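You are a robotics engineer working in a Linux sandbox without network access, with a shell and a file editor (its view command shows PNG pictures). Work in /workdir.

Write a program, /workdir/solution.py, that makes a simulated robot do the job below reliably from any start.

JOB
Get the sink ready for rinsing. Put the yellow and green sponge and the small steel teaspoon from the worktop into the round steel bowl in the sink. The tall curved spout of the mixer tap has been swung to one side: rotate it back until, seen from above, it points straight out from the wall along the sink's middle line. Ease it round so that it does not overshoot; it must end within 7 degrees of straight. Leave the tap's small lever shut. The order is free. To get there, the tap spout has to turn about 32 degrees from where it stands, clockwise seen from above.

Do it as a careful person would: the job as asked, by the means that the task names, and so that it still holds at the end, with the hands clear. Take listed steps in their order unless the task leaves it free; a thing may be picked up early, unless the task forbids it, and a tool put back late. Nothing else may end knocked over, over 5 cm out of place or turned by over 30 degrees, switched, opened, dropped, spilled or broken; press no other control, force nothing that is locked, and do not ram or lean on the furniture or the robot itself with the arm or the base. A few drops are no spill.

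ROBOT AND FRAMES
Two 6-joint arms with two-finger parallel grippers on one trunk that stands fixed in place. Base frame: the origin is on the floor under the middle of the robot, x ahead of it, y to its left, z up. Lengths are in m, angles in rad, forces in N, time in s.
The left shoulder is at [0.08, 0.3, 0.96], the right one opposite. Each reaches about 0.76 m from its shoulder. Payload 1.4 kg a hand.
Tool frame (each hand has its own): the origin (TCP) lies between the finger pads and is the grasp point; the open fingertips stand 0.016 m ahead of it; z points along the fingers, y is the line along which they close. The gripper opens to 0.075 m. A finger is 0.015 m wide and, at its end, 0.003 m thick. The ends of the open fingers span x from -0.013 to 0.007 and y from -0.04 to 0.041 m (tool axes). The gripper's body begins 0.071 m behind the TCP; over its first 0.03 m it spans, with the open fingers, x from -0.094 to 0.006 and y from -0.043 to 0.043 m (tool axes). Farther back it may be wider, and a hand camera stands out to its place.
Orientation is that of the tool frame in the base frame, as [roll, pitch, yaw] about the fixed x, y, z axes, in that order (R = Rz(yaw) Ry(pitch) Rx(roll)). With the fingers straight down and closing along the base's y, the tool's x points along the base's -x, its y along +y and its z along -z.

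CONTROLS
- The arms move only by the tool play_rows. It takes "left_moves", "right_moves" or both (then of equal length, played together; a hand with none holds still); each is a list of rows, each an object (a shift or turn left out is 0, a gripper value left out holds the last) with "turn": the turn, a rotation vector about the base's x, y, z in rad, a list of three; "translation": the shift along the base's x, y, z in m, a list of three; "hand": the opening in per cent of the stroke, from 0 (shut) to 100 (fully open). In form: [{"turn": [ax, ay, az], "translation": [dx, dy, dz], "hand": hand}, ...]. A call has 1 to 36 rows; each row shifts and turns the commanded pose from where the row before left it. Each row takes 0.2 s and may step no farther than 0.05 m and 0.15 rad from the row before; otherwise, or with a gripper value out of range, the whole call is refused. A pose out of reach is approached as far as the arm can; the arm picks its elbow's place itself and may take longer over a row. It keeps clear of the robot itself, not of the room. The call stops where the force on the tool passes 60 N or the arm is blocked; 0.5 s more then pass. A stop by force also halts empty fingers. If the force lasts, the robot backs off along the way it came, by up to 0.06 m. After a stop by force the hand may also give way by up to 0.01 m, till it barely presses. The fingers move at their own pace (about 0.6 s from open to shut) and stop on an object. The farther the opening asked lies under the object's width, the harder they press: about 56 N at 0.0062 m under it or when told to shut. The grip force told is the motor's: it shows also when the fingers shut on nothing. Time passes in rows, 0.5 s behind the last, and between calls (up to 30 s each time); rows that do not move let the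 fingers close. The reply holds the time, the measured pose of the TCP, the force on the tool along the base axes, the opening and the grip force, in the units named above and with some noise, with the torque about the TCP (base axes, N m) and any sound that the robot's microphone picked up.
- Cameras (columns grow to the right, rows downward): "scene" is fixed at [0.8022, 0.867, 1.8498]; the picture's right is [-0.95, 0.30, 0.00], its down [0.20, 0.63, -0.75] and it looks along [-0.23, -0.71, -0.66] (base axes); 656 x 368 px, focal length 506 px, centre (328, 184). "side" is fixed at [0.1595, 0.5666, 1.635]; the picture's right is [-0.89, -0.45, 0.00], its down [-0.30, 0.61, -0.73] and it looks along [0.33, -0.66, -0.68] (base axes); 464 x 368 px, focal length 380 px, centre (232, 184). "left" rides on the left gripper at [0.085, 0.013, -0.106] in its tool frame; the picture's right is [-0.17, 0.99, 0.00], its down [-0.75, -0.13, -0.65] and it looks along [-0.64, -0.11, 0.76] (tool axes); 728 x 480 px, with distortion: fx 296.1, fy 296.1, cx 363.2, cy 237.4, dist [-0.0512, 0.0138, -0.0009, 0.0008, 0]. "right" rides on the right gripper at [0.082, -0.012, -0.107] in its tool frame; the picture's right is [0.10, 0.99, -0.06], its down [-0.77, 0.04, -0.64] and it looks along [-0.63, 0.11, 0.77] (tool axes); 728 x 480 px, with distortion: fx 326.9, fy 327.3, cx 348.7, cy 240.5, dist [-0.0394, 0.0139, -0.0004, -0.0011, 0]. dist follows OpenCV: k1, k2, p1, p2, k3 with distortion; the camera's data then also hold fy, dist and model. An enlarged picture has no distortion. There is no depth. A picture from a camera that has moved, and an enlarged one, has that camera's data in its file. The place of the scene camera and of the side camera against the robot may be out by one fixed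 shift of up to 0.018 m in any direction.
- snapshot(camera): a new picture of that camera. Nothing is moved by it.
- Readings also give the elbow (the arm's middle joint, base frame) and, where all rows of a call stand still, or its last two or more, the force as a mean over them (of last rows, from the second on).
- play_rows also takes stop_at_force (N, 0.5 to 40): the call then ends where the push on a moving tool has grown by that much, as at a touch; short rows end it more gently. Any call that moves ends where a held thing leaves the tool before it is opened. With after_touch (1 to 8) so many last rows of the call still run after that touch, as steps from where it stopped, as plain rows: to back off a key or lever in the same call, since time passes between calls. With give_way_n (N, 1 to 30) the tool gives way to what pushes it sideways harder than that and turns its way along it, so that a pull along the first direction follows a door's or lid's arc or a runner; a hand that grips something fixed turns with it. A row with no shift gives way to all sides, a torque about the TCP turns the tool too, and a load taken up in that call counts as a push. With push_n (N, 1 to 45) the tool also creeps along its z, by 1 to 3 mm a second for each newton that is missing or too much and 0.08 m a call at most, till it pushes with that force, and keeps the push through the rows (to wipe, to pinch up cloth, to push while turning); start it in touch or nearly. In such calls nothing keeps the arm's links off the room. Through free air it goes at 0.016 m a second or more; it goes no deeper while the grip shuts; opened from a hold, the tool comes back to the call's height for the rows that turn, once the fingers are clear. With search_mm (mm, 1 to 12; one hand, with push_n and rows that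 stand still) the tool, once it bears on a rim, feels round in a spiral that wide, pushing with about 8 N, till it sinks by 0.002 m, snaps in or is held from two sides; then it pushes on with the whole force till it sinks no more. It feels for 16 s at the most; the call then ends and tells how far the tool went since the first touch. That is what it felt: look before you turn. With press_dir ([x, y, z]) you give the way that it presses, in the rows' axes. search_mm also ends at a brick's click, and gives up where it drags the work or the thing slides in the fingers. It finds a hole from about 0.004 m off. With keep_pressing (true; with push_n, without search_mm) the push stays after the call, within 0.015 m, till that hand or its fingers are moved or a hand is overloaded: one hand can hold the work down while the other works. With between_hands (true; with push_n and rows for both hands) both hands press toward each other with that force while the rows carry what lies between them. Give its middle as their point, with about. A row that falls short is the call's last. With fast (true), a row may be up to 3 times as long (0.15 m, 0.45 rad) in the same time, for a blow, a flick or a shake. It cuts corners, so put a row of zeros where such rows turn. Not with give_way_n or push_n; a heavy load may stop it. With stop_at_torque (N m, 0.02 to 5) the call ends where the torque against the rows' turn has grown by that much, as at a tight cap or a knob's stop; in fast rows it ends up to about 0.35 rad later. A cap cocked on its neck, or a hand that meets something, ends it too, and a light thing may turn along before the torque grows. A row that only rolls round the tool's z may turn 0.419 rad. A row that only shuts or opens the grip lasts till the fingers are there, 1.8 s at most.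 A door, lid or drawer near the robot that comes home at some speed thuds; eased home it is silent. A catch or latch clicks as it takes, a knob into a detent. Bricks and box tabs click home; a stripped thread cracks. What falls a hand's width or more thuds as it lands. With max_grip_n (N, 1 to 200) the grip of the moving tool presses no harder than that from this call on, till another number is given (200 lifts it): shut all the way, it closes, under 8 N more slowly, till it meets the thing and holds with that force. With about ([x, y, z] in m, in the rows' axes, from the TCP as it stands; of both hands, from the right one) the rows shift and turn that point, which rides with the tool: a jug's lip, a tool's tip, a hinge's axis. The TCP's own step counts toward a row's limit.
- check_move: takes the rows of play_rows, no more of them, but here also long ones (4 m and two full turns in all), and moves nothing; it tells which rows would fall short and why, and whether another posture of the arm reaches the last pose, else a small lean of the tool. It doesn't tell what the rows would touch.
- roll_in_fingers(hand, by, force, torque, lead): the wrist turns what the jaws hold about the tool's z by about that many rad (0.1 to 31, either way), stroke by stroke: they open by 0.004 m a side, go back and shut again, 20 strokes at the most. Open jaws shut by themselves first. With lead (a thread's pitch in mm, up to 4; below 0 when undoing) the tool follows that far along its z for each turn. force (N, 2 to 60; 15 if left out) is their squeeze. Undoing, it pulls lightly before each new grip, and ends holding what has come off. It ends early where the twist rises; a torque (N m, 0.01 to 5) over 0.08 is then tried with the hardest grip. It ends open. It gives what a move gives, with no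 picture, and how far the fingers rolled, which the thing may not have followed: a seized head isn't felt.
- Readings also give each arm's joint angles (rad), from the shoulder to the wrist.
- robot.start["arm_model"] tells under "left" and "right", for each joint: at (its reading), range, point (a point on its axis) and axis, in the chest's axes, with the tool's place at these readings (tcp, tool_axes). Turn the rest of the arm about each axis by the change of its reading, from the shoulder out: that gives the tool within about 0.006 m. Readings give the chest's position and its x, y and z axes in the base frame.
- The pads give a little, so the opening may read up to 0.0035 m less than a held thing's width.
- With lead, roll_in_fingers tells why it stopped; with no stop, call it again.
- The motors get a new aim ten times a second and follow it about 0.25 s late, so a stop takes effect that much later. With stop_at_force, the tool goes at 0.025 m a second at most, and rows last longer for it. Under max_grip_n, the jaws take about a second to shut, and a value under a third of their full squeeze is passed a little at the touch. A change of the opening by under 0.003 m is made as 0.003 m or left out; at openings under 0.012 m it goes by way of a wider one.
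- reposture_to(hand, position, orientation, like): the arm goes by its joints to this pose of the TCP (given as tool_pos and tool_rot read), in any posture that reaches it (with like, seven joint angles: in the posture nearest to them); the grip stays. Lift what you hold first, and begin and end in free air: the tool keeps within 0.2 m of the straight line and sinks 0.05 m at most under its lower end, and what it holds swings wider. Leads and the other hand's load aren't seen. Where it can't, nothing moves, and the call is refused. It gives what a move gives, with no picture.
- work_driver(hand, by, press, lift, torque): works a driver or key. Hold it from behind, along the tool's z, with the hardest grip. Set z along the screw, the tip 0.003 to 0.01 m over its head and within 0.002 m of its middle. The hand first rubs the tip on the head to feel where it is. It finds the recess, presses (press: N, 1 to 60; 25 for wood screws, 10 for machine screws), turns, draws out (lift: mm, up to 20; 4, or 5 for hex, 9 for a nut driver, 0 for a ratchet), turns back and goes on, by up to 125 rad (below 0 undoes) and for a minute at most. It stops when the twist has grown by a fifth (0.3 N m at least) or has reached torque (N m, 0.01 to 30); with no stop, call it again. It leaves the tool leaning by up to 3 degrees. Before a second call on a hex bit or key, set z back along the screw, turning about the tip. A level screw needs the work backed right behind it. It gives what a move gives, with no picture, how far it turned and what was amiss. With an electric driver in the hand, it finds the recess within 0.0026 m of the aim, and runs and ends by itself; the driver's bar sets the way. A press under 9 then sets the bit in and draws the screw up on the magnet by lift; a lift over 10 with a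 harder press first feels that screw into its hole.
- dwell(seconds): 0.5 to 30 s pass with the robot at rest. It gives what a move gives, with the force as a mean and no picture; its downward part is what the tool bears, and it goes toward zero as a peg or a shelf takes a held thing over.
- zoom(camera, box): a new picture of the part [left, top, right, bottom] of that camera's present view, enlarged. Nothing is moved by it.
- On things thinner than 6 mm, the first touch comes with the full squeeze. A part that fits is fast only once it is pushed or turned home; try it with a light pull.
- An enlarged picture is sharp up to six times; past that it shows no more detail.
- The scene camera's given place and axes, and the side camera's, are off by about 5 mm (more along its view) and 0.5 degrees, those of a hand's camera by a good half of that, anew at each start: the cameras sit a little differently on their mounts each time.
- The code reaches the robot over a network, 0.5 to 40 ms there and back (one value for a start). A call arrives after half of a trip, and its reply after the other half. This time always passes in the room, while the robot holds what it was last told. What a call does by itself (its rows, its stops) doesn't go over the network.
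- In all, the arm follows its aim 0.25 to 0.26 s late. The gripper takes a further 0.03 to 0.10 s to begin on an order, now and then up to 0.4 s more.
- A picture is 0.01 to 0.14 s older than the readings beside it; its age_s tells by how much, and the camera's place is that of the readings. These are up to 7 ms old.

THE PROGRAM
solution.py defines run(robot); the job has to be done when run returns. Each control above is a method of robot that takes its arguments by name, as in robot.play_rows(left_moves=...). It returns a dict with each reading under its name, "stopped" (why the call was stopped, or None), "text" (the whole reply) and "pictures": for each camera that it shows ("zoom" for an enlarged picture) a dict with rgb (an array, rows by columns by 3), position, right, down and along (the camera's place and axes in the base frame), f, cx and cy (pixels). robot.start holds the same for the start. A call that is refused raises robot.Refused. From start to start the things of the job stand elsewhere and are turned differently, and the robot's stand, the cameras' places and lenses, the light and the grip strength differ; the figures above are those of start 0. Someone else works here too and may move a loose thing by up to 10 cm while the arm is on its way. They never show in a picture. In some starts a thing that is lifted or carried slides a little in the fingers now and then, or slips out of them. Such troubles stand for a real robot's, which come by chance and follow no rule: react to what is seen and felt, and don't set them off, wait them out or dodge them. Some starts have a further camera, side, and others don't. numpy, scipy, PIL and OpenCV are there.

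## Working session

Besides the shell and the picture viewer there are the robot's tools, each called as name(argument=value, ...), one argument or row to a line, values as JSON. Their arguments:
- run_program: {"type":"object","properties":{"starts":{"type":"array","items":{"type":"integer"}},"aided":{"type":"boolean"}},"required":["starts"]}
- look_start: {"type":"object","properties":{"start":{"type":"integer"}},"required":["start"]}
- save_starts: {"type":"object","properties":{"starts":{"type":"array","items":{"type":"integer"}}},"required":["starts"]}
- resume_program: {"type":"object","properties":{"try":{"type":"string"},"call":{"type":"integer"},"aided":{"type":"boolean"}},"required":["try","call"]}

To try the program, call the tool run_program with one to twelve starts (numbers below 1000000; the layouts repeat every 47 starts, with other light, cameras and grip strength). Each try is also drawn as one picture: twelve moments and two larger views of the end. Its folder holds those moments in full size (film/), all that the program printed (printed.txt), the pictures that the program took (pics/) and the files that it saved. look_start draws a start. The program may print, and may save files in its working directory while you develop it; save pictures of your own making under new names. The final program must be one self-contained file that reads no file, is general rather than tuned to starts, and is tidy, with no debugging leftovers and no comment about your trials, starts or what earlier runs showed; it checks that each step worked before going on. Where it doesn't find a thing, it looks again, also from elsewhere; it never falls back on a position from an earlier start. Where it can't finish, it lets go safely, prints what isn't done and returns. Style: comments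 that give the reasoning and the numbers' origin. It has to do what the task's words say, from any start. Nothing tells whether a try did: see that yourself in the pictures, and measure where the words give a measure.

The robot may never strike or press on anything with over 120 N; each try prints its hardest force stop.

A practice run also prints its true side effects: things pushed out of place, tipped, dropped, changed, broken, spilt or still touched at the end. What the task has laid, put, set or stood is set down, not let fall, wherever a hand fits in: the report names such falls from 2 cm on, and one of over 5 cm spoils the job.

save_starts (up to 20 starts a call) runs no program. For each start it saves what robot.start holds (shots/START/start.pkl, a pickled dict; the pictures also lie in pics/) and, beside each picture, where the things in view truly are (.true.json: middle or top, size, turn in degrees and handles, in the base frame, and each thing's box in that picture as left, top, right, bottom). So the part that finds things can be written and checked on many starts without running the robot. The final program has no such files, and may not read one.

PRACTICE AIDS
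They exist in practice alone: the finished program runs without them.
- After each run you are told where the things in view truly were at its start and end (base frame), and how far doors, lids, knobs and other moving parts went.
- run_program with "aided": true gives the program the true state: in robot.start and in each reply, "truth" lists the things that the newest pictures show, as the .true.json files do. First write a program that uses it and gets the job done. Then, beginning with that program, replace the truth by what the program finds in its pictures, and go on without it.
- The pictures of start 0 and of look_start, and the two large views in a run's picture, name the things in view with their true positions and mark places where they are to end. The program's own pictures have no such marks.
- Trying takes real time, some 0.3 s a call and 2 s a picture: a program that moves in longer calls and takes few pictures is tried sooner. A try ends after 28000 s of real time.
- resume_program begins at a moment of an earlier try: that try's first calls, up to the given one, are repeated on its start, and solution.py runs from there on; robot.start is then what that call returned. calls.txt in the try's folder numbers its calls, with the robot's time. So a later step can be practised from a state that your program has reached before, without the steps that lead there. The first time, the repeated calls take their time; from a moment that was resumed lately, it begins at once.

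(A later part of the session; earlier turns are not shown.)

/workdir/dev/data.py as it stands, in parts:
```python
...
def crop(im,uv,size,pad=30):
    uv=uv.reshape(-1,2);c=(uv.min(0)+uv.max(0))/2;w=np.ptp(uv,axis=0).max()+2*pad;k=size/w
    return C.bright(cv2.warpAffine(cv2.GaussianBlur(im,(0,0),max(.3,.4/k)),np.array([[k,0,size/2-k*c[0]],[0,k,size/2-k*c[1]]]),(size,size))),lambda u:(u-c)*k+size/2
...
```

run_program(
  starts=[35,36,37,38,39,40],
)

```text
start 35: the program ran to its end; ended at 473 s after 249 calls; force stops 0; side effects: none; picture: runs/033_start35/film.png
truly, at the start (base frame, m): sponge middle [0.393, -0.274, 0.918]; steel mixing bowl middle [0.6, 0.216, 0.797], turned -130.0 degrees; teaspoon middle [0.622, -0.226, 0.909], turned -103.0 degrees; tap spout middle [0.81, 0.122, 1.17], turned to 32.0 degrees (shut 0.0, open 60.0); dish brush middle [0.428, -0.562, 0.921], turned -117.0 degrees; kettle switch middle [0.6, -0.534, 0.94], turned to 0.0 degrees (shut 0.0, open 14.0); top drawer middle [0.547, -0.451, 0.773], slid to 0.0 (shut 0.0, open 0.467); kettle base plug middle [0.546, -0.739, 1.069], turned 177.0 degrees; kettle base cord middle [0.595, -0.677, 0.934]
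truly, at the end (base frame, m): sponge middle [0.583, 0.207, 0.761]; steel mixing bowl middle [0.598, 0.212, 0.797], turned -133.0 degrees; teaspoon middle [0.607, 0.176, 0.76], turned 45.0 degrees; tap spout middle [0.801, 0.161, 1.17], turned to 2.2 degrees (shut 0.0, open 60.0); dish brush middle [0.428, -0.562, 0.921], turned -117.0 degrees; top drawer middle [0.547, -0.451, 0.773], slid to 0.0 (shut 0.0, open 0.467); kettle switch middle [0.6, -0.534, 0.94], turned to 0.0 degrees (shut 0.0, open 14.0)
truly, parts that move: tap spout turns from 0 (shut) to 60 (open) degrees: 32 at the start, 2.2 to 32 on the way, 2.2 at the end; kettle switch turns from 0 (shut) to 14 (open) degrees: 0 at the start, 0 to 0 on the way, 0 at the end; top drawer slides from 0 (shut) to 467 (open) mm: 0 at the start, 0 to 0 on the way, 0 at the end; kettle lid turns from 0 (shut) to 82 (open) degrees: -0 at the start, -0 to -0 on the way, -0 at the end; spray bottle trigger turns from 0 (shut) to 20 (open) degrees: -0 at the start, -0 to -0 on the way, -0 at the end; second drawer slides from 0 (shut) to 467 (open) mm: 0 at the start, 0 to 0 on the way, 0 at the end; washing-up liquid pump slides from 0 (shut) to 13 (open) mm: -0 at the start, -0 to -0 on the way, -0 at the end; tap lever turns from 0 (shut) to 40 (open) degrees: 0 at the start, 0 to 0 on the way, 0 at the end
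Done: sponge and teaspoon lie in the bowl, and the spout stands 2.5 degrees off straight.

start 36: the program ran to its end; ended at 487 s after 235 calls; force stops 0; side effects: none; picture: runs/033_start36/film.png
truly, at the start (base frame, m): sponge middle [0.45, -0.112, 0.899]; steel mixing bowl middle [0.635, 0.172, 0.779], turned 69.0 degrees; teaspoon middle [0.566, -0.221, 0.891], turned -57.0 degrees; tap spout middle [0.79, 0.196, 1.148], turned to 32.0 degrees (shut 0.0, open 60.0); dish brush middle [0.503, -0.489, 0.904], turned -118.0 degrees; top drawer middle [0.611, -0.4, 0.756], slid to 0.0 (shut 0.0, open 0.461); plug middle [0.83, 0.419, 0.899], turned -80.0 degrees; tap lever middle [0.856, 0.184, 0.953], turned to 0.0 degrees (shut 0.0, open 40.0); kettle switch middle [0.674, -0.475, 0.921], turned to 0.0 degrees (shut 0.0, open 14.0); second drawer middle [0.611, -0.4, 0.617], slid to 0.0 (shut 0.0, open 0.461)
truly, at the end (base frame, m): sponge middle [0.605, 0.181, 0.742]; steel mixing bowl middle [0.615, 0.175, 0.779], turned 75.0 degrees; teaspoon middle [0.598, 0.183, 0.763], turned -40.0 degrees; tap spout middle [0.776, 0.231, 1.148], turned to 3.0 degrees (shut 0.0, open 60.0); dish brush middle [0.503, -0.489, 0.904], turned -118.0 degrees
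truly, parts that move: tap spout turns from 0 (shut) to 60 (open) degrees: 32 at the start, 3 to 34.5 on the way, 3 at the end; top drawer slides from 0 (shut) to 461 (open) mm: 0 at the start, 0 to 0 on the way, 0 at the end; tap lever turns from 0 (shut) to 40 (open) degrees: 0 at the start, 0 to 0 on the way, 0 at the end; kettle switch turns from 0 (shut) to 14 (open) degrees: 0 at the start, 0 to 0 on the way, 0 at the end; second drawer slides from 0 (shut) to 461 (open) mm: 0 at the start, 0 to 0 on the way, 0 at the end; spray bottle trigger turns from 0 (shut) to 20 (open) degrees: -0 at the start, -0 to -0 on the way, -0 at the end; kettle lid turns from 0 (shut) to 82 (open) degrees: -0 at the start, -0 to -0 on the way, -0 at the end; washing-up liquid pump slides from 0 (shut) to 13 (open) mm: -0 at the start, -0 to -0 on the way, -0 at the end
Done: sponge and teaspoon lie in the bowl, and the spout stands 3.5 degrees off straight.

start 37: the program ran to its end; ended at 593 s after 306 calls; force stops 0; side effects: none; picture: runs/033_start37/film.png
truly, at the start (base frame, m): sponge middle [0.417, -0.28, 0.94]; steel mixing bowl middle [0.655, 0.211, 0.813], turned 174.0 degrees; teaspoon middle [0.648, -0.279, 0.93], turned 170.0 degrees; tap spout middle [0.829, 0.191, 1.201], turned to 32.0 degrees (shut 0.0, open 60.0); dish brush middle [0.48, -0.486, 0.943], turned -104.0 degrees; kettle switch middle [0.652, -0.503, 0.962], turned to 0.0 degrees (shut 0.0, open 14.0); top drawer middle [0.592, -0.421, 0.789], slid to 0.0 (shut 0.0, open 0.485)
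truly, at the end (base frame, m): sponge middle [0.643, 0.217, 0.773]; steel mixing bowl middle [0.654, 0.211, 0.813], turned 173.0 degrees; teaspoon middle [0.638, 0.23, 0.796], turned -46.0 degrees; tap spout middle [0.817, 0.231, 1.201], turned to 1.2 degrees (shut 0.0, open 60.0); dish brush middle [0.48, -0.486, 0.943], turned -104.0 degrees; top drawer middle [0.592, -0.421, 0.789], slid to 0.0 (shut 0.0, open 0.485)
truly, parts that move: tap spout turns from 0 (shut) to 60 (open) degrees: 32 at the start, 1.2 to 32.2 on the way, 1.2 at the end; kettle switch turns from 0 (shut) to 14 (open) degrees: 0 at the start, 0 to 0 on the way, 0 at the end; top drawer slides from 0 (shut) to 485 (open) mm: 0 at the start, 0 to 0 on the way, 0 at the end; spray bottle trigger turns from 0 (shut) to 20 (open) degrees: -0 at the start, -0 to -0 on the way, -0 at the end; kettle lid turns from 0 (shut) to 82 (open) degrees: -0 at the start, -0 to -0 on the way, -0 at the end; washing-up liquid pump slides from 0 (shut) to 13 (open) mm: -0 at the start, -0 to -0 on the way, -0 at the end; second drawer slides from 0 (shut) to 485 (open) mm: 0 at the start, 0 to 0 on the way, 0 at the end; tap lever turns from 0 (shut) to 40 (open) degrees: 0 at the start, 0 to 0 on the way, 0 at the end
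Done: sponge and teaspoon lie in the bowl, and the spout stands 1.5 degrees off straight.

start 38: the program ran to its end; ended at 644 s after 305 calls; force stops 0; side effects: none; picture: runs/033_start38/film.png
truly, at the start (base frame, m): sponge middle [0.42, -0.328, 0.905]; steel mixing bowl middle [0.734, 0.139, 0.785], turned -139.0 degrees; teaspoon middle [0.549, -0.227, 0.896], turned -110.0 degrees; tap spout middle [0.847, 0.084, 1.155], turned to 32.0 degrees (shut 0.0, open 60.0); dish brush middle [0.449, -0.611, 0.91], turned -51.0 degrees; top drawer middle [0.571, -0.477, 0.761], slid to 0.0 (shut 0.0, open 0.463); kettle switch middle [0.621, -0.561, 0.926], turned to 0.0 degrees (shut 0.0, open 14.0); second drawer middle [0.571, -0.477, 0.622], slid to 0.0 (shut 0.0, open 0.463); kettle base cord middle [0.613, -0.703, 0.921]; kettle base plug middle [0.563, -0.762, 1.055], turned 175.0 degrees
truly, at the end (base frame, m): sponge middle [0.725, 0.158, 0.748]; steel mixing bowl middle [0.73, 0.144, 0.785], turned -141.0 degrees; teaspoon middle [0.727, 0.171, 0.77], turned -26.0 degrees; tap spout middle [0.839, 0.121, 1.155], turned to 2.7 degrees (shut 0.0, open 60.0); dish brush middle [0.449, -0.611, 0.91], turned -51.0 degrees
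truly, parts that move: tap spout turns from 0 (shut) to 60 (open) degrees: 32 at the start, 2.7 to 32.5 on the way, 2.7 at the end; top drawer slides from 0 (shut) to 463 (open) mm: 0 at the start, 0 to 0 on the way, 0 at the end; kettle switch turns from 0 (shut) to 14 (open) degrees: 0 at the start, 0 to 0 on the way, 0 at the end; second drawer slides from 0 (shut) to 463 (open) mm: 0 at the start, 0 to 0 on the way, 0 at the end; kettle lid turns from 0 (shut) to 82 (open) degrees: -0 at the start, -0 to -0 on the way, -0 at the end; spray bottle trigger turns from 0 (shut) to 20 (open) degrees: -0 at the start, -0 to -0 on the way, -0 at the end; tap lever turns from 0 (shut) to 40 (open) degrees: 0 at the start, 0 to 0 on the way, 0 at the end; washing-up liquid pump slides from 0 (shut) to 13 (open) mm: -0 at the start, -0 to -0 on the way, -0 at the end
Setback: the left hand does not see the sponge where it was.
Done: sponge and teaspoon lie in the bowl, and the spout stands 3.0 degrees off straight.

start 39: the program ran to its end; ended at 566 s after 286 calls; force stops 0; side effects: none; picture: runs/033_start39/film.png
truly, at the start (base frame, m): sponge middle [0.44, -0.27, 0.9]; steel mixing bowl middle [0.695, 0.14, 0.779], turned 40.0 degrees; teaspoon middle [0.584, -0.287, 0.891], turned -21.0 degrees; tap spout middle [0.833, 0.193, 1.15], turned to 32.0 degrees (shut 0.0, open 60.0); dish brush middle [0.542, -0.565, 0.903], turned -131.0 degrees; top drawer middle [0.641, -0.405, 0.756], slid to 0.0 (shut 0.0, open 0.464); kettle switch middle [0.703, -0.48, 0.921], turned to 0.0 degrees (shut 0.0, open 14.0); kettle base cord middle [0.716, -0.622, 0.915]; kettle base plug middle [0.675, -0.689, 1.05], turned -176.0 degrees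; second drawer middle [0.641, -0.405, 0.616], slid to 0.0 (shut 0.0, open 0.464)
truly, at the end (base frame, m): sponge middle [0.69, 0.159, 0.744]; steel mixing bowl middle [0.695, 0.142, 0.779], turned 39.0 degrees; teaspoon middle [0.692, 0.154, 0.765], turned -32.0 degrees; tap spout middle [0.819, 0.229, 1.15], turned to 2.7 degrees (shut 0.0, open 60.0); dish brush middle [0.542, -0.565, 0.903], turned -131.0 degrees
truly, parts that move: tap spout turns from 0 (shut) to 60 (open) degrees: 32 at the start, 2.7 to 32.4 on the way, 2.7 at the end; top drawer slides from 0 (shut) to 464 (open) mm: 0 at the start, 0 to 0 on the way, 0 at the end; kettle switch turns from 0 (shut) to 14 (open) degrees: 0 at the start, 0 to 0 on the way, 0 at the end; second drawer slides from 0 (shut) to 464 (open) mm: 0 at the start, 0 to 0 on the way, 0 at the end; spray bottle trigger turns from 0 (shut) to 20 (open) degrees: -0 at the start, -0 to -0 on the way, -0 at the end; kettle lid turns from 0 (shut) to 82 (open) degrees: -0 at the start, -0 to -0 on the way, -0 at the end; washing-up liquid pump slides from 0 (shut) to 13 (open) mm: -0 at the start, -0 to -0 on the way, -0 at the end; tap lever turns from 0 (shut) to 40 (open) degrees: 0 at the start, 0 to 0 on the way, 0 at the end
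Done: sponge and teaspoon lie in the bowl, and the spout stands 3.0 degrees off straight.

start 40: the program ran to its end; ended at 459 s after 242 calls; force stops 0; side effects: none; picture: runs/033_start40/film.png
truly, at the start (base frame, m): sponge middle [0.469, -0.341, 0.914]; steel mixing bowl middle [0.632, 0.186, 0.793], turned -48.0 degrees; teaspoon middle [0.522, -0.096, 0.905], turned 178.0 degrees; tap spout middle [0.799, 0.192, 1.164], turned to 32.0 degrees (shut 0.0, open 60.0); dish brush middle [0.499, -0.547, 0.918], turned -76.0 degrees; top drawer middle [0.596, -0.402, 0.77], slid to 0.0 (shut 0.0, open 0.464); plug middle [0.847, 0.416, 0.914], turned -87.0 degrees; kettle switch middle [0.657, -0.478, 0.935], turned to 0.0 degrees (shut 0.0, open 14.0); tap lever middle [0.864, 0.177, 0.968], turned to 0.0 degrees (shut 0.0, open 40.0); second drawer middle [0.596, -0.402, 0.63], slid to 0.0 (shut 0.0, open 0.464); kettle base cord middle [0.666, -0.62, 0.93]; dish rack middle [0.661, 0.699, 0.959], turned -19.0 degrees
truly, at the end (base frame, m): sponge middle [0.631, 0.187, 0.752]; steel mixing bowl middle [0.632, 0.186, 0.793], turned -48.0 degrees; teaspoon middle [0.626, 0.205, 0.771], turned 140.0 degrees; tap spout middle [0.785, 0.229, 1.164], turned to 1.9 degrees (shut 0.0, open 60.0); dish brush middle [0.499, -0.547, 0.918], turned -76.0 degrees
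truly, parts that move: tap spout turns from 0 (shut) to 60 (open) degrees: 32 at the start, 1.9 to 32.5 on the way, 1.9 at the end; top drawer slides from 0 (shut) to 464 (open) mm: 0 at the start, 0 to 0 on the way, 0 at the end; kettle switch turns from 0 (shut) to 14 (open) degrees: 0 at the start, 0 to 0 on the way, 0 at the end; tap lever turns from 0 (shut) to 40 (open) degrees: 0 at the start, 0 to 0 on the way, 0 at the end; second drawer slides from 0 (shut) to 464 (open) mm: 0 at the start, 0 to 0 on the way, 0 at the end; spray bottle trigger turns from 0 (shut) to 20 (open) degrees: -0 at the start, -0 to -0 on the way, -0 at the end; kettle lid turns from 0 (shut) to 82 (open) degrees: -0 at the start, -0 to -0 on the way, -0 at the end; washing-up liquid pump slides from 0 (shut) to 13 (open) mm: -0 at the start, -0 to -0 on the way, -0 at the end
Done: sponge and teaspoon lie in the bowl, and the spout stands 2.5 degrees off straight.
```

```bash
cd /workdir && head -c 900 runs/033_start36/calls.txt; echo; for d in runs/032_* runs/033_*; do echo "$d: $(grep -c -i -E 'stop|thud|sound|left the|slip' $d/calls.txt) | $(tr '\n' ' ' < $d/printed.txt | cut -c1-150)"; done
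python - <<'E'
from PIL import Image, ImageDraw
import glob
ds=sorted(glob.glob('runs/03[23]_*'))
W,H=480,285
m=Image.new('RGB',(W*3,H*4))
for i,d in enumerate(ds):
    im=Image.open(d+'/film.png').crop((0,610,640,990)).resize((W,H),Image.LANCZOS)
    f=sorted(glob.glob(d+'/film/*'))[-1]
    im=Image.open(f).convert('RGB').crop((0,10,640,390)).resize((W,H),Image.LANCZOS)
    ImageDraw.Draw(im).text((5,12),d[-7:],fill='yellow')
    m.paste(im,(i%3*W,i//3*H))
m.save('dev/ends_unaided.png')
E
```

```text
1 3.2 s play_rows
2 7.3 s play_rows
3 10.5 s play_rows
4 13.8 s play_rows
5 13.9 s snapshot
6 17.8 s zoom
7 17.8 s zoom
8 17.9 s zoom
9 17.9 s zoom
10 18.0 s zoom
11 18.0 s zoom
12 18.0 s zoom
13 18.1 s zoom
14 18.1 s zoom
15 18.2 s zoom
16 18.2 s zoom
17 18.3 s zoom
18 18.3 s zoom
19 18.4 s zoom
20 18.4 s zoom
21 18.5 s zoom
22 18.5 s zoom
23 18.6 s zoom
24 29.2 s play_rows
25 29.2 s snapshot
26 36.5 s play_rows
27 36.5 s snapshot
28 46.3 s play_rows
29 49.1 s play_rows
30 49.1 s snapshot
31 58.2 s play_rows
32 61.1 s play_rows
33 61.2 s snapshot
34 69.1 s play_rows
35 72.3 s play_rows
36 72.3 s snapshot
37 80.5 s play_rows
38 80.6 s snapshot
39 90.0 s play_rows
40 91.1 s play_rows
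41 91.1 s snapshot
42 103.3 s play_rows
43 104.7 s play_rows
44 104.7 s snapshot
45 113.0 s play_rows
46 115.8 s play_rows
47 115.8 s snapshot
48 117.1 s zoom
49 117.1 s zoom
50 117.2 s zoom
51 117.2 s zoom
5
runs/032_start30: 0 | Setback: the left hand does not see the teaspoon where it was. Done: sponge and teaspoon lie in the bowl, and the spout stands 2.5 degrees off straigh
runs/032_start31: 0 | Done: sponge and teaspoon lie in the bowl, and the spout stands 2.5 degrees off straight. 
runs/032_start32: 0 | Setback: the left hand does not see the sponge where it was. Done: sponge and teaspoon lie in the bowl, and the spout stands 2.0 degrees off straight.
runs/032_start33: 0 | Done: sponge and teaspoon lie in the bowl, and the spout stands 0.5 degrees off straight. 
runs/032_start34: 0 | Done: sponge and teaspoon lie in the bowl, and the spout stands 3.0 degrees off straight. 
runs/033_start35: 0 | Done: sponge and teaspoon lie in the bowl, and the spout stands 2.5 degrees off straight. 
runs/033_start36: 0 | Done: sponge and teaspoon lie in the bowl, and the spout stands 3.5 degrees off straight. 
runs/033_start37: 0 | Done: sponge and teaspoon lie in the bowl, and the spout stands 1.5 degrees off straight. 
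runs/033_start38: 0 | Setback: the left hand does not see the sponge where it was. Done: sponge and teaspoon lie in the bowl, and the spout stands 3.0 degrees off straight.
runs/033_start39: 0 | Done: sponge and teaspoon lie in the bowl, and the spout stands 3.0 degrees off straight. 
runs/033_start40: 0 | Done: sponge and teaspoon lie in the bowl, and the spout stands 2.5 degrees off straight. 
```

View /workdir/dev/ends_unaided.png

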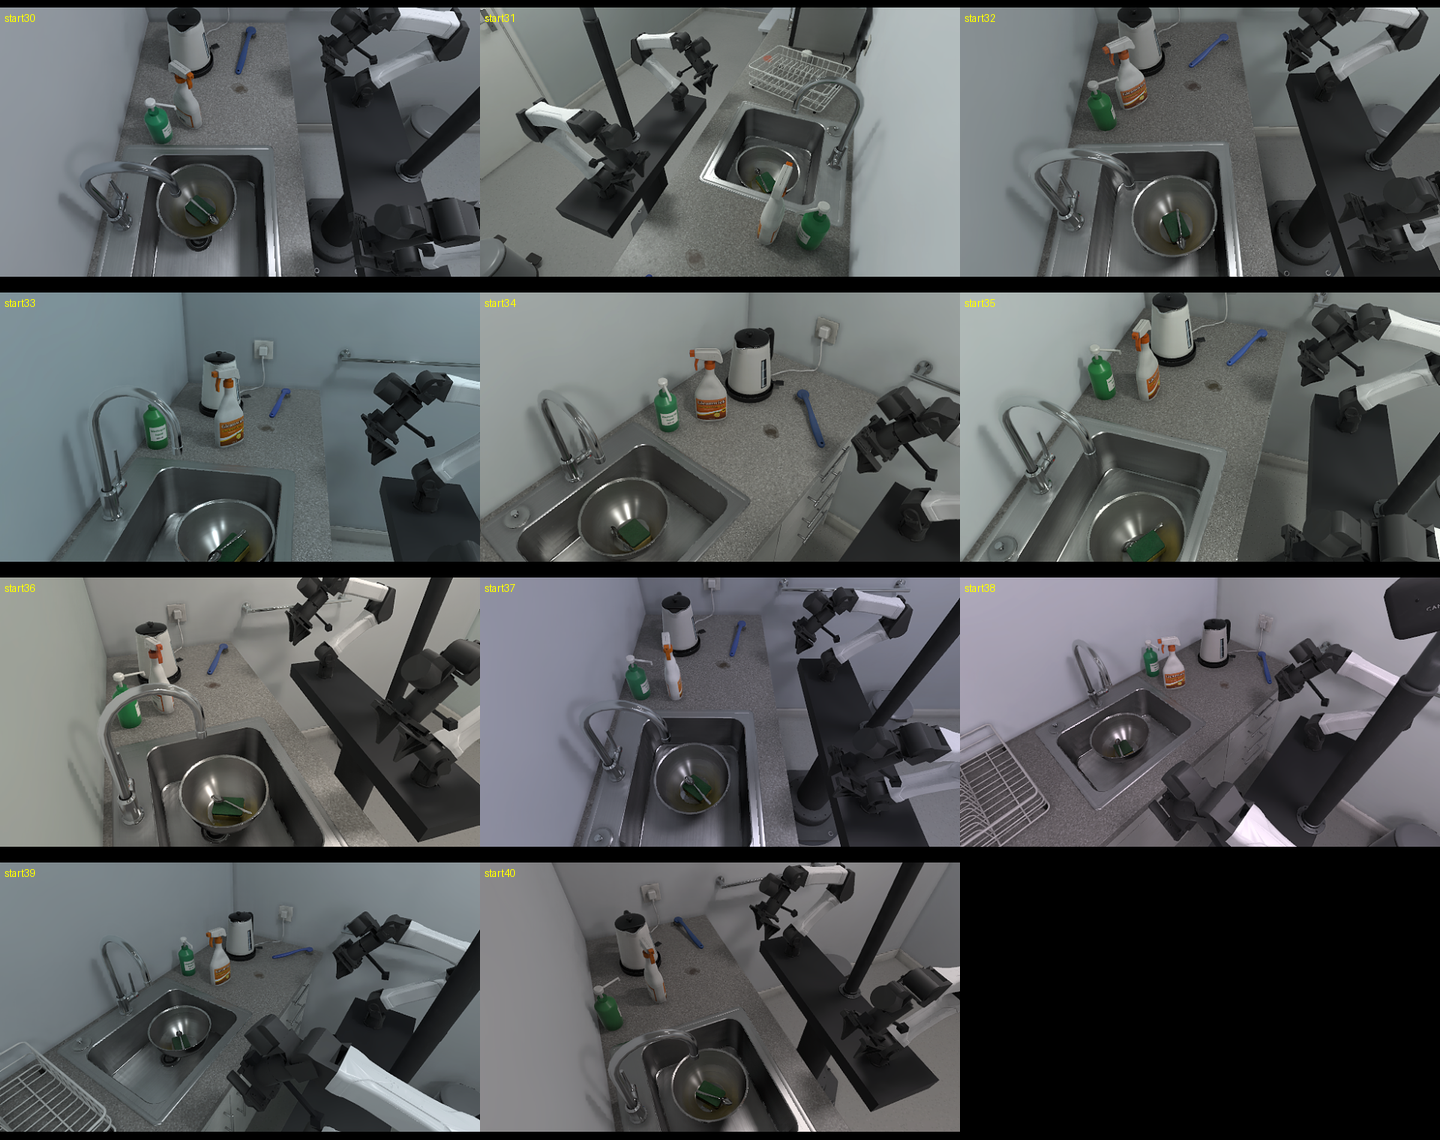

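run_program(
  starts=[41,42,43,44,45,46],
)

```text
start 41: the program ran to its end; ended at 494 s after 257 calls; force stops 0; side effects: none; picture: runs/034_start41/film.png
truly, at the start (base frame, m): sponge middle [0.38, -0.188, 0.943]; steel mixing bowl middle [0.618, 0.122, 0.816], turned -98.0 degrees; teaspoon middle [0.502, -0.306, 0.934], turned -37.0 degrees; tap spout middle [0.809, 0.117, 1.205], turned to 32.0 degrees (shut 0.0, open 60.0); dish brush middle [0.529, -0.565, 0.947], turned -90.0 degrees; top drawer middle [0.569, -0.494, 0.792], slid to 0.0 (shut 0.0, open 0.486); kettle switch middle [0.629, -0.577, 0.965], turned to 0.0 degrees (shut 0.0, open 14.0)
truly, at the end (base frame, m): sponge middle [0.583, 0.152, 0.786]; steel mixing bowl middle [0.605, 0.131, 0.816], turned -85.0 degrees; teaspoon middle [0.614, 0.121, 0.791], turned 67.0 degrees; tap spout middle [0.797, 0.158, 1.205], turned to 0.3 degrees (shut 0.0, open 60.0); dish brush middle [0.529, -0.565, 0.947], turned -90.0 degrees
truly, parts that move: tap spout turns from 0 (shut) to 60 (open) degrees: 32 at the start, 0.3 to 32.1 on the way, 0.3 at the end; top drawer slides from 0 (shut) to 486 (open) mm: 0 at the start, 0 to 0 on the way, 0 at the end; kettle switch turns from 0 (shut) to 14 (open) degrees: 0 at the start, 0 to 0 on the way, 0 at the end; spray bottle trigger turns from 0 (shut) to 20 (open) degrees: -0 at the start, -0 to -0 on the way, -0 at the end; kettle lid turns from 0 (shut) to 82 (open) degrees: -0 at the start, -0 to -0 on the way, -0 at the end; washing-up liquid pump slides from 0 (shut) to 13 (open) mm: -0 at the start, -0 to -0 on the way, -0 at the end; second drawer slides from 0 (shut) to 486 (open) mm: 0 at the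 start, 0 to 0 on the way, 0 at the end; tap lever turns from 0 (shut) to 40 (open) degrees: 0 at the start, 0 to 0 on the way, 0 at the end
Done: sponge and teaspoon lie in the bowl, and the spout stands 0.5 degrees off straight.

start 42: the program ran to its end; ended at 387 s after 198 calls; force stops 0; side effects: none; picture: runs/034_start42/film.png
truly, at the start (base frame, m): sponge middle [0.42, -0.096, 0.943]; steel mixing bowl middle [0.573, 0.358, 0.816], turned 127.0 degrees; teaspoon middle [0.587, -0.025, 0.933], turned -173.0 degrees; tap spout middle [0.797, 0.36, 1.204], turned to 32.0 degrees (shut 0.0, open 60.0); dish brush middle [0.412, -0.375, 0.945], turned -75.0 degrees; top drawer middle [0.606, -0.268, 0.792], slid to 0.0 (shut 0.0, open 0.486)
truly, at the end (base frame, m): sponge middle [0.559, 0.336, 0.783]; steel mixing bowl middle [0.573, 0.358, 0.816], turned 127.0 degrees; teaspoon middle [0.566, 0.361, 0.792], turned 125.0 degrees; tap spout middle [0.782, 0.397, 1.204], turned to 3.0 degrees (shut 0.0, open 60.0); dish brush middle [0.412, -0.375, 0.945], turned -75.0 degrees; top drawer middle [0.606, -0.268, 0.792], slid to 0.0 (shut 0.0, open 0.486); kettle switch middle [0.672, -0.346, 0.965], turned to 0.0 degrees (shut 0.0, open 14.0)
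truly, parts that move: tap spout turns from 0 (shut) to 60 (open) degrees: 32 at the start, 3 to 32 on the way, 3 at the end; top drawer slides from 0 (shut) to 486 (open) mm: 0 at the start, 0 to 0 on the way, 0 at the end; kettle switch turns from 0 (shut) to 14 (open) degrees: 0 at the start, 0 to 0 on the way, 0 at the end; kettle lid turns from 0 (shut) to 82 (open) degrees: -0 at the start, -0 to -0 on the way, -0 at the end; spray bottle trigger turns from 0 (shut) to 20 (open) degrees: -0 at the start, -0 to -0 on the way, -0 at the end; washing-up liquid pump slides from 0 (shut) to 13 (open) mm: -0 at the start, -0 to -0 on the way, -0 at the end; second drawer slides from 0 (shut) to 486 (open) mm: 0 at the start, 0 to 0 on the way, 0 at the end; tap lever turns from 0 (shut) to 40 (open) degrees: 0 at the start, 0 to 0 on the way, 0 at the end
Done: sponge and teaspoon lie in the bowl, and the spout stands 3.5 degrees off straight.

start 43: the program ran to its end; ended at 494 s after 243 calls; force stops 0; side effects: none; picture: runs/034_start43/film.png
truly, at the start (base frame, m): sponge middle [0.446, -0.13, 0.929]; steel mixing bowl middle [0.716, 0.154, 0.806], turned 134.0 degrees; teaspoon middle [0.583, -0.187, 0.92], turned -155.0 degrees; tap spout middle [0.838, 0.105, 1.185], turned to 32.0 degrees (shut 0.0, open 60.0); dish brush middle [0.442, -0.467, 0.934], turned -52.0 degrees; kettle switch middle [0.599, -0.555, 0.951], turned to 0.0 degrees (shut 0.0, open 14.0); top drawer middle [0.548, -0.468, 0.782], slid to 0.0 (shut 0.0, open 0.475); kettle base plug middle [0.536, -0.761, 1.083], turned 175.0 degrees; kettle base cord middle [0.588, -0.7, 0.945]
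truly, at the end (base frame, m): sponge middle [0.709, 0.142, 0.767]; steel mixing bowl middle [0.715, 0.154, 0.806], turned 134.0 degrees; teaspoon middle [0.703, 0.142, 0.788], turned 29.0 degrees; tap spout middle [0.829, 0.144, 1.185], turned to 2.2 degrees (shut 0.0, open 60.0); dish brush middle [0.442, -0.467, 0.934], turned -52.0 degrees; top drawer middle [0.548, -0.468, 0.782], slid to 0.0 (shut 0.0, open 0.475)
truly, parts that move: tap spout turns from 0 (shut) to 60 (open) degrees: 32 at the start, 2.2 to 32.3 on the way, 2.2 at the end; kettle switch turns from 0 (shut) to 14 (open) degrees: 0 at the start, 0 to 0 on the way, 0 at the end; top drawer slides from 0 (shut) to 475 (open) mm: 0 at the start, 0 to 0 on the way, 0 at the end; spray bottle trigger turns from 0 (shut) to 20 (open) degrees: -0 at the start, -0 to -0 on the way, -0 at the end; kettle lid turns from 0 (shut) to 82 (open) degrees: -0 at the start, -0 to -0 on the way, -0 at the end; washing-up liquid pump slides from 0 (shut) to 13 (open) mm: -0 at the start, -0 to -0 on the way, -0 at the end; tap lever turns from 0 (shut) to 40 (open) degrees: 0 at the start, 0 to 0 on the way, 0 at the end; second drawer slides from 0 (shut) to 475 (open) mm: 0 at the start, 0 to 0 on the way, 0 at the end
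Done: sponge and teaspoon lie in the bowl, and the spout stands 2.5 degrees off straight.

start 44: the program ran to its end; ended at 580 s after 286 calls; force stops 0; side effects: none; picture: runs/034_start44/film.png
truly, at the start (base frame, m): sponge middle [0.435, -0.324, 0.939]; steel mixing bowl middle [0.627, 0.173, 0.813], turned -23.0 degrees; teaspoon middle [0.548, -0.335, 0.929], turned -101.0 degrees; tap spout middle [0.836, 0.1, 1.199], turned to 32.0 degrees (shut 0.0, open 60.0); dish brush middle [0.36, -0.631, 0.941], turned -76.0 degrees; kettle switch middle [0.594, -0.571, 0.961], turned to 0.0 degrees (shut 0.0, open 14.0); top drawer middle [0.542, -0.483, 0.788], slid to 0.0 (shut 0.0, open 0.483); kettle base plug middle [0.531, -0.78, 1.095], turned 175.0 degrees; kettle base cord middle [0.583, -0.719, 0.955]
truly, at the end (base frame, m): sponge middle [0.61, 0.186, 0.774]; steel mixing bowl middle [0.619, 0.174, 0.813], turned -18.0 degrees; teaspoon middle [0.603, 0.192, 0.797], turned -65.0 degrees; tap spout middle [0.828, 0.139, 1.199], turned to 2.3 degrees (shut 0.0, open 60.0); dish brush middle [0.36, -0.631, 0.941], turned -76.0 degrees; top drawer middle [0.542, -0.483, 0.788], slid to 0.0 (shut 0.0, open 0.483)
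truly, parts that move: tap spout turns from 0 (shut) to 60 (open) degrees: 32 at the start, 2.3 to 32 on the way, 2.3 at the end; kettle switch turns from 0 (shut) to 14 (open) degrees: 0 at the start, 0 to 0 on the way, 0 at the end; top drawer slides from 0 (shut) to 483 (open) mm: 0 at the start, 0 to 0 on the way, 0 at the end; spray bottle trigger turns from 0 (shut) to 20 (open) degrees: -0 at the start, -0 to -0 on the way, -0 at the end; kettle lid turns from 0 (shut) to 82 (open) degrees: -0 at the start, -0 to -0 on the way, -0 at the end; washing-up liquid pump slides from 0 (shut) to 13 (open) mm: -0 at the start, -0 to -0 on the way, -0 at the end; tap lever turns from 0 (shut) to 40 (open) degrees: 0 at the start, 0 to 0 on the way, 0 at the end; second drawer slides from 0 (shut) to 483 (open) mm: 0 at the start, 0 to 0 on the way, 0 at the end
Done: sponge and teaspoon lie in the bowl, and the spout stands 3.0 degrees off straight.

start 45: the program ran to its end; ended at 427 s after 225 calls; force stops 0; side effects: none; picture: runs/034_start45/film.png
truly, at the start (base frame, m): sponge middle [0.477, -0.074, 0.908]; steel mixing bowl middle [0.581, 0.233, 0.788], turned -141.0 degrees; teaspoon middle [0.511, -0.245, 0.899], turned 144.0 degrees; tap spout middle [0.761, 0.22, 1.158], turned to 32.0 degrees (shut 0.0, open 60.0); dish brush middle [0.408, -0.448, 0.911], turned -96.0 degrees; kettle base plug middle [0.601, -0.659, 1.058], turned -176.0 degrees; kettle switch middle [0.63, -0.452, 0.93], turned to 0.0 degrees (shut 0.0, open 14.0); kettle base cord middle [0.642, -0.593, 0.924]; top drawer middle [0.568, -0.376, 0.764], slid to 0.0 (shut 0.0, open 0.464)
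truly, at the end (base frame, m): sponge middle [0.581, 0.232, 0.746]; steel mixing bowl middle [0.581, 0.234, 0.788], turned -141.0 degrees; teaspoon middle [0.597, 0.267, 0.76], turned 149.0 degrees; tap spout middle [0.747, 0.256, 1.158], turned to 2.9 degrees (shut 0.0, open 60.0); dish brush middle [0.408, -0.448, 0.911], turned -96.0 degrees; kettle switch middle [0.63, -0.452, 0.93], turned to 0.0 degrees (shut 0.0, open 14.0)
truly, parts that move: tap spout turns from 0 (shut) to 60 (open) degrees: 32 at the start, 2.9 to 33 on the way, 2.9 at the end; kettle switch turns from 0 (shut) to 14 (open) degrees: 0 at the start, 0 to 0 on the way, 0 at the end; top drawer slides from 0 (shut) to 464 (open) mm: 0 at the start, 0 to 0 on the way, 0 at the end; spray bottle trigger turns from 0 (shut) to 20 (open) degrees: -0 at the start, -0 to -0 on the way, -0 at the end; washing-up liquid pump slides from 0 (shut) to 13 (open) mm: -0 at the start, -0 to -0 on the way, -0 at the end; kettle lid turns from 0 (shut) to 82 (open) degrees: -0 at the start, -0 to -0 on the way, -0 at the end; tap lever turns from 0 (shut) to 40 (open) degrees: 0 at the start, 0 to 0 on the way, 0 at the end; left sink cupboard door turns from 0 (shut) to 94 (open) degrees: 0 at the start, 0 to 0 on the way, 0 at the end
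Setback: the left hand does not see the teaspoon where it was.
Done: sponge and teaspoon lie in the bowl, and the spout stands 2.0 degrees off straight.

start 46: the program ran to its end; ended at 550 s after 235 calls; force stops 0; side effects: none; picture: runs/034_start46/film.png
truly, at the start (base frame, m): sponge middle [0.56, 0.19, 0.953]; steel mixing bowl middle [0.528, 0.642, 0.827], turned -154.0 degrees; teaspoon middle [0.751, 0.236, 0.944], turned 22.0 degrees; tap spout middle [0.628, 0.721, 1.214], turned to 32.0 degrees (shut 0.0, open 60.0)
truly, at the end (base frame, m): sponge middle [0.496, 0.643, 0.796]; steel mixing bowl middle [0.527, 0.641, 0.827], turned -154.0 degrees; teaspoon middle [0.518, 0.649, 0.809], turned 79.0 degrees; tap spout middle [0.591, 0.735, 1.214], turned to 3.0 degrees (shut 0.0, open 60.0)
truly, parts that move: tap spout turns from 0 (shut) to 60 (open) degrees: 32 at the start, 3 to 32.4 on the way, 3 at the end; spray bottle trigger turns from 0 (shut) to 20 (open) degrees: -0 at the start, -0 to -0 on the way, -0 at the end; top drawer slides from 0 (shut) to 485 (open) mm: 0 at the start, 0 to 0 on the way, 0 at the end; kettle switch turns from 0 (shut) to 14 (open) degrees: 0 at the start, 0 to 0 on the way, 0 at the end; washing-up liquid pump slides from 0 (shut) to 13 (open) mm: -0 at the start, -0 to -0 on the way, -0 at the end; tap lever turns from 0 (shut) to 40 (open) degrees: 0 at the start, 0 to 0 on the way, 0 at the end; kettle lid turns from 0 (shut) to 82 (open) degrees: -0 at the start, -0 to -0 on the way, -0 at the end; second drawer slides from 0 (shut) to 485 (open) mm: 0 at the start, 0 to 0 on the way, 0 at the end
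Setback: the left hand does not see the teaspoon where it was.
Done: sponge and teaspoon lie in the bowl, and the spout stands 3.0 degrees off straight.
```

```bash
cd /workdir && python - <<'E'
from PIL import Image, ImageDraw
import glob
W,H=400,238
rows=[('032_start30',[0,6,7,8]),('032_start32',[0,3,4,5]),('033_start38',[0,3,4,5]),('033_start36',[0,4,5,6]),('033_start36',[7,8,9,11])]
m=Image.new('RGB',(W*4,H*len(rows)))
for r,(d,ix) in enumerate(rows):
    fs=sorted(glob.glob('runs/'+d+'/film/*'))
    for c,i in enumerate(ix):
        im=Image.open(fs[i]).convert('RGB').crop((0,10,640,390)).resize((W,H),Image.LANCZOS)
        ImageDraw.Draw(im).text((5,12),d[-7:]+' '+fs[i].split('_')[-1][:-4],fill='yellow')
        m.paste(im,(c*W,r*H))
m.save('dev/setbacks_unaided.png')
E
```

```text
(no output)
```

View /workdir/dev/setbacks_unaided.png

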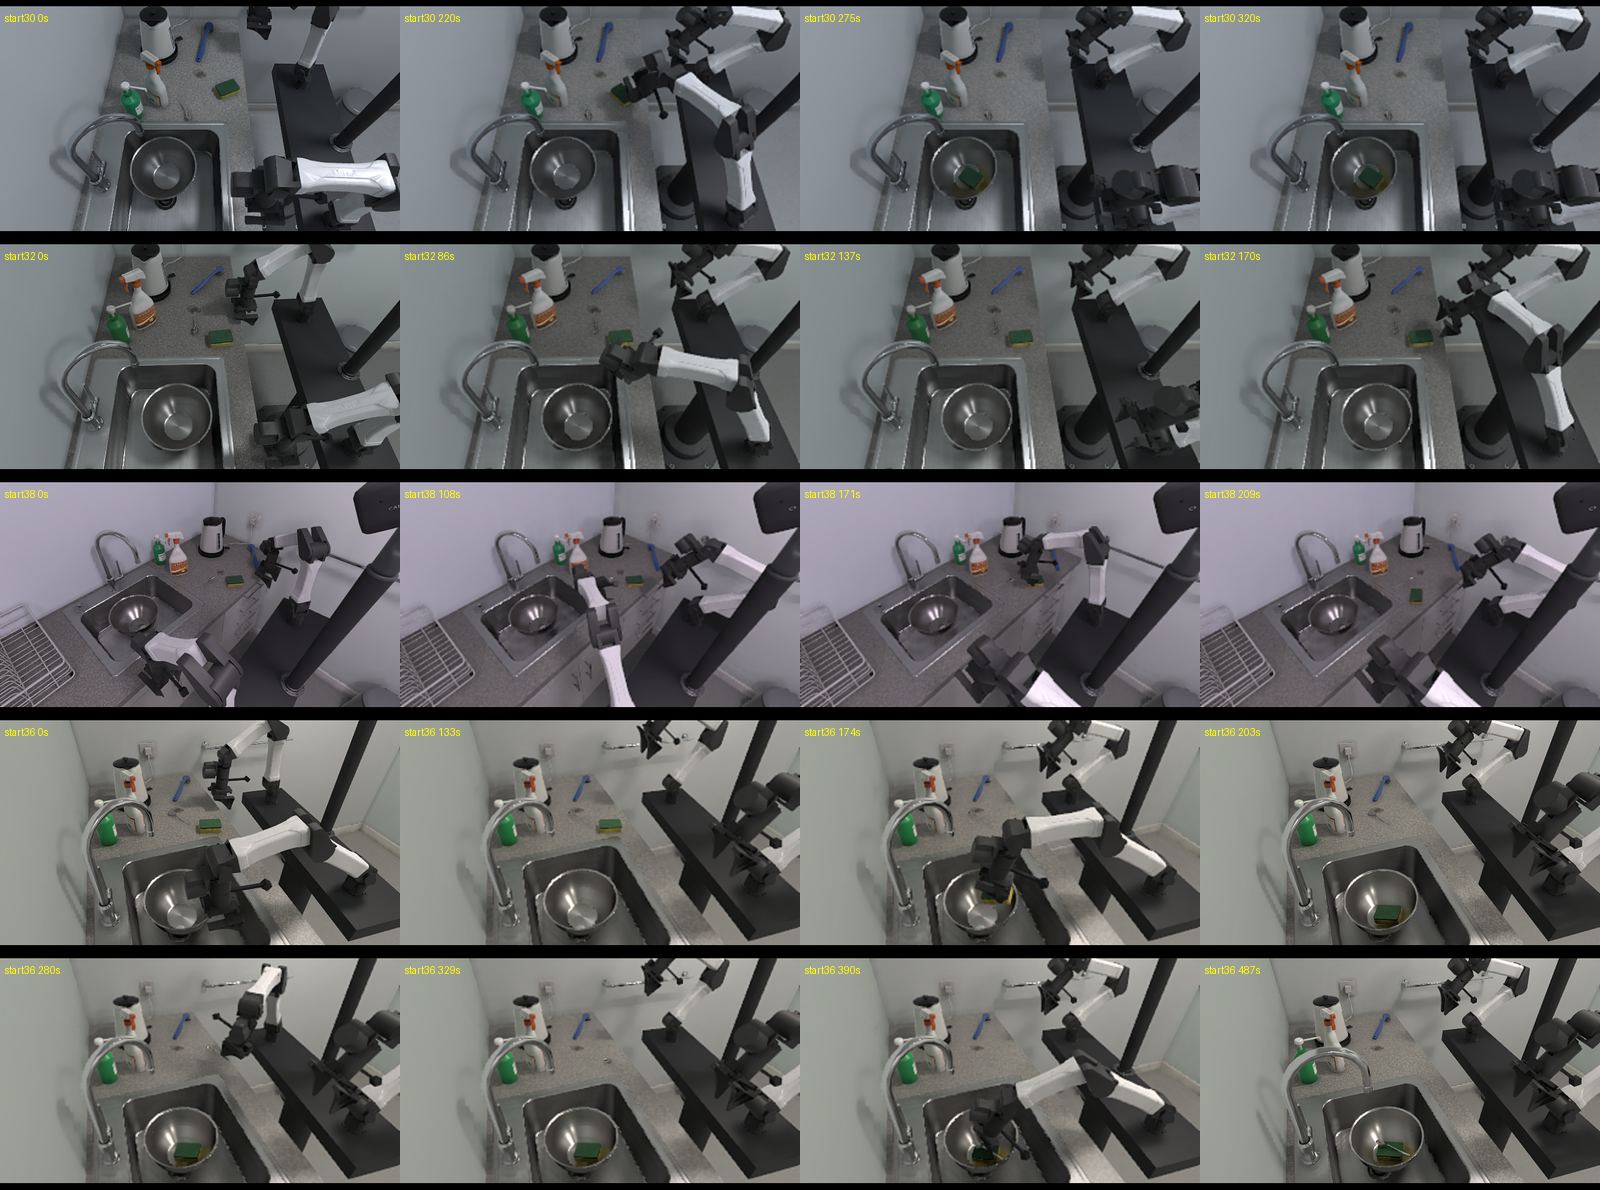

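```bash
cd /workdir && md5sum solution.py dev/final_v1.py runs/034_start46/solution.py runs/032_start30/solution.py && python - <<'E'
from PIL import Image, ImageDraw
import glob
ds=sorted(glob.glob('runs/034_*'))
W,H=533,317
m=Image.new('RGB',(W*3,H*2))
for i,d in enumerate(ds):
    f=sorted(glob.glob(d+'/film/*'))[-1]
    im=Image.open(f).convert('RGB').crop((0,10,640,390)).resize((W,H),Image.LANCZOS)
    ImageDraw.Draw(im).text((5,12),d[-7:],fill='yellow')
    m.paste(im,(i%3*W,i//3*H))
m.save('dev/ends_unaided_2.png')
E
grep -H Setback runs/03[234]_*/printed.txt
```

```text
932160dd74a40ac82815813abf803f69  solution.py
932160dd74a40ac82815813abf803f69  dev/final_v1.py
932160dd74a40ac82815813abf803f69  runs/034_start46/solution.py
932160dd74a40ac82815813abf803f69  runs/032_start30/solution.py
runs/032_start30/printed.txt:Setback: the left hand does not see the teaspoon where it was.
runs/032_start32/printed.txt:Setback: the left hand does not see the sponge where it was.
runs/033_start38/printed.txt:Setback: the left hand does not see the sponge where it was.
runs/034_start45/printed.txt:Setback: the left hand does not see the teaspoon where it was.
runs/034_start46/printed.txt:Setback: the left hand does not see the teaspoon where it was.
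```

View /workdir/dev/ends_unaided_2.png

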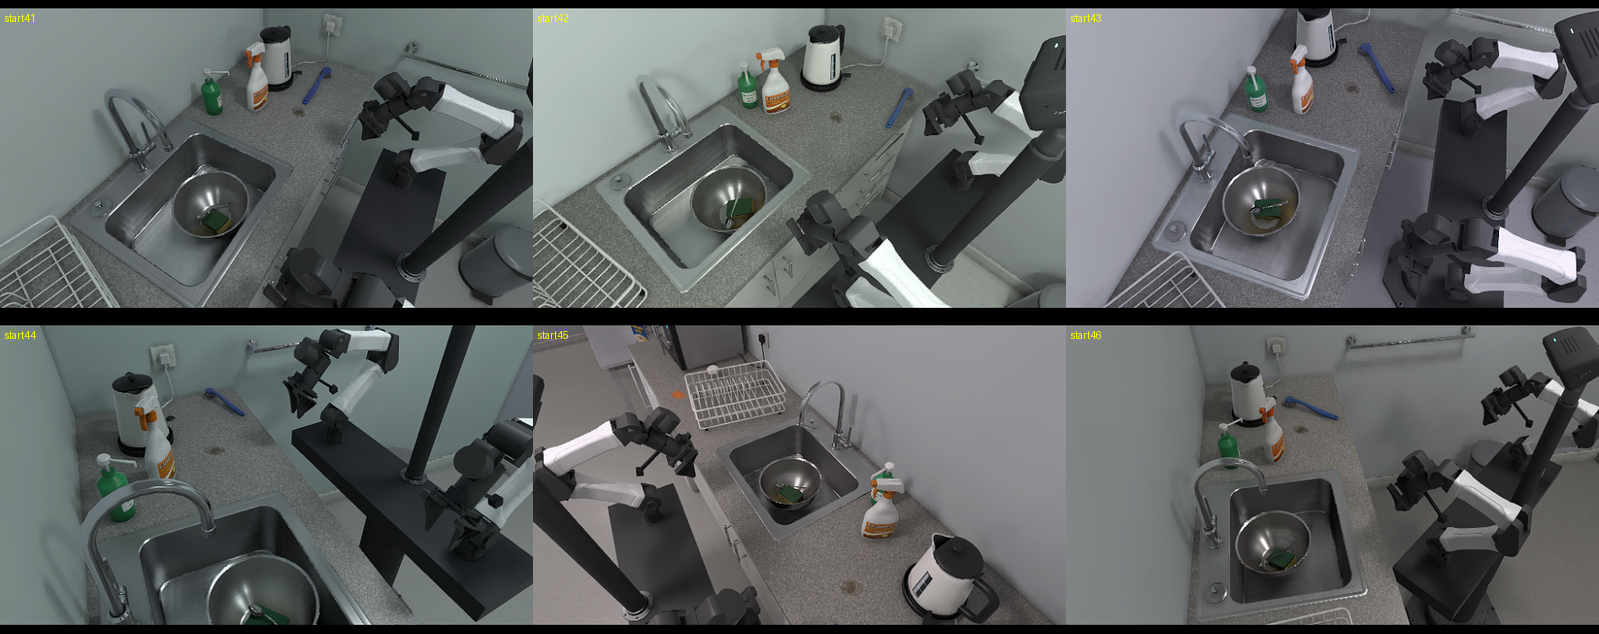

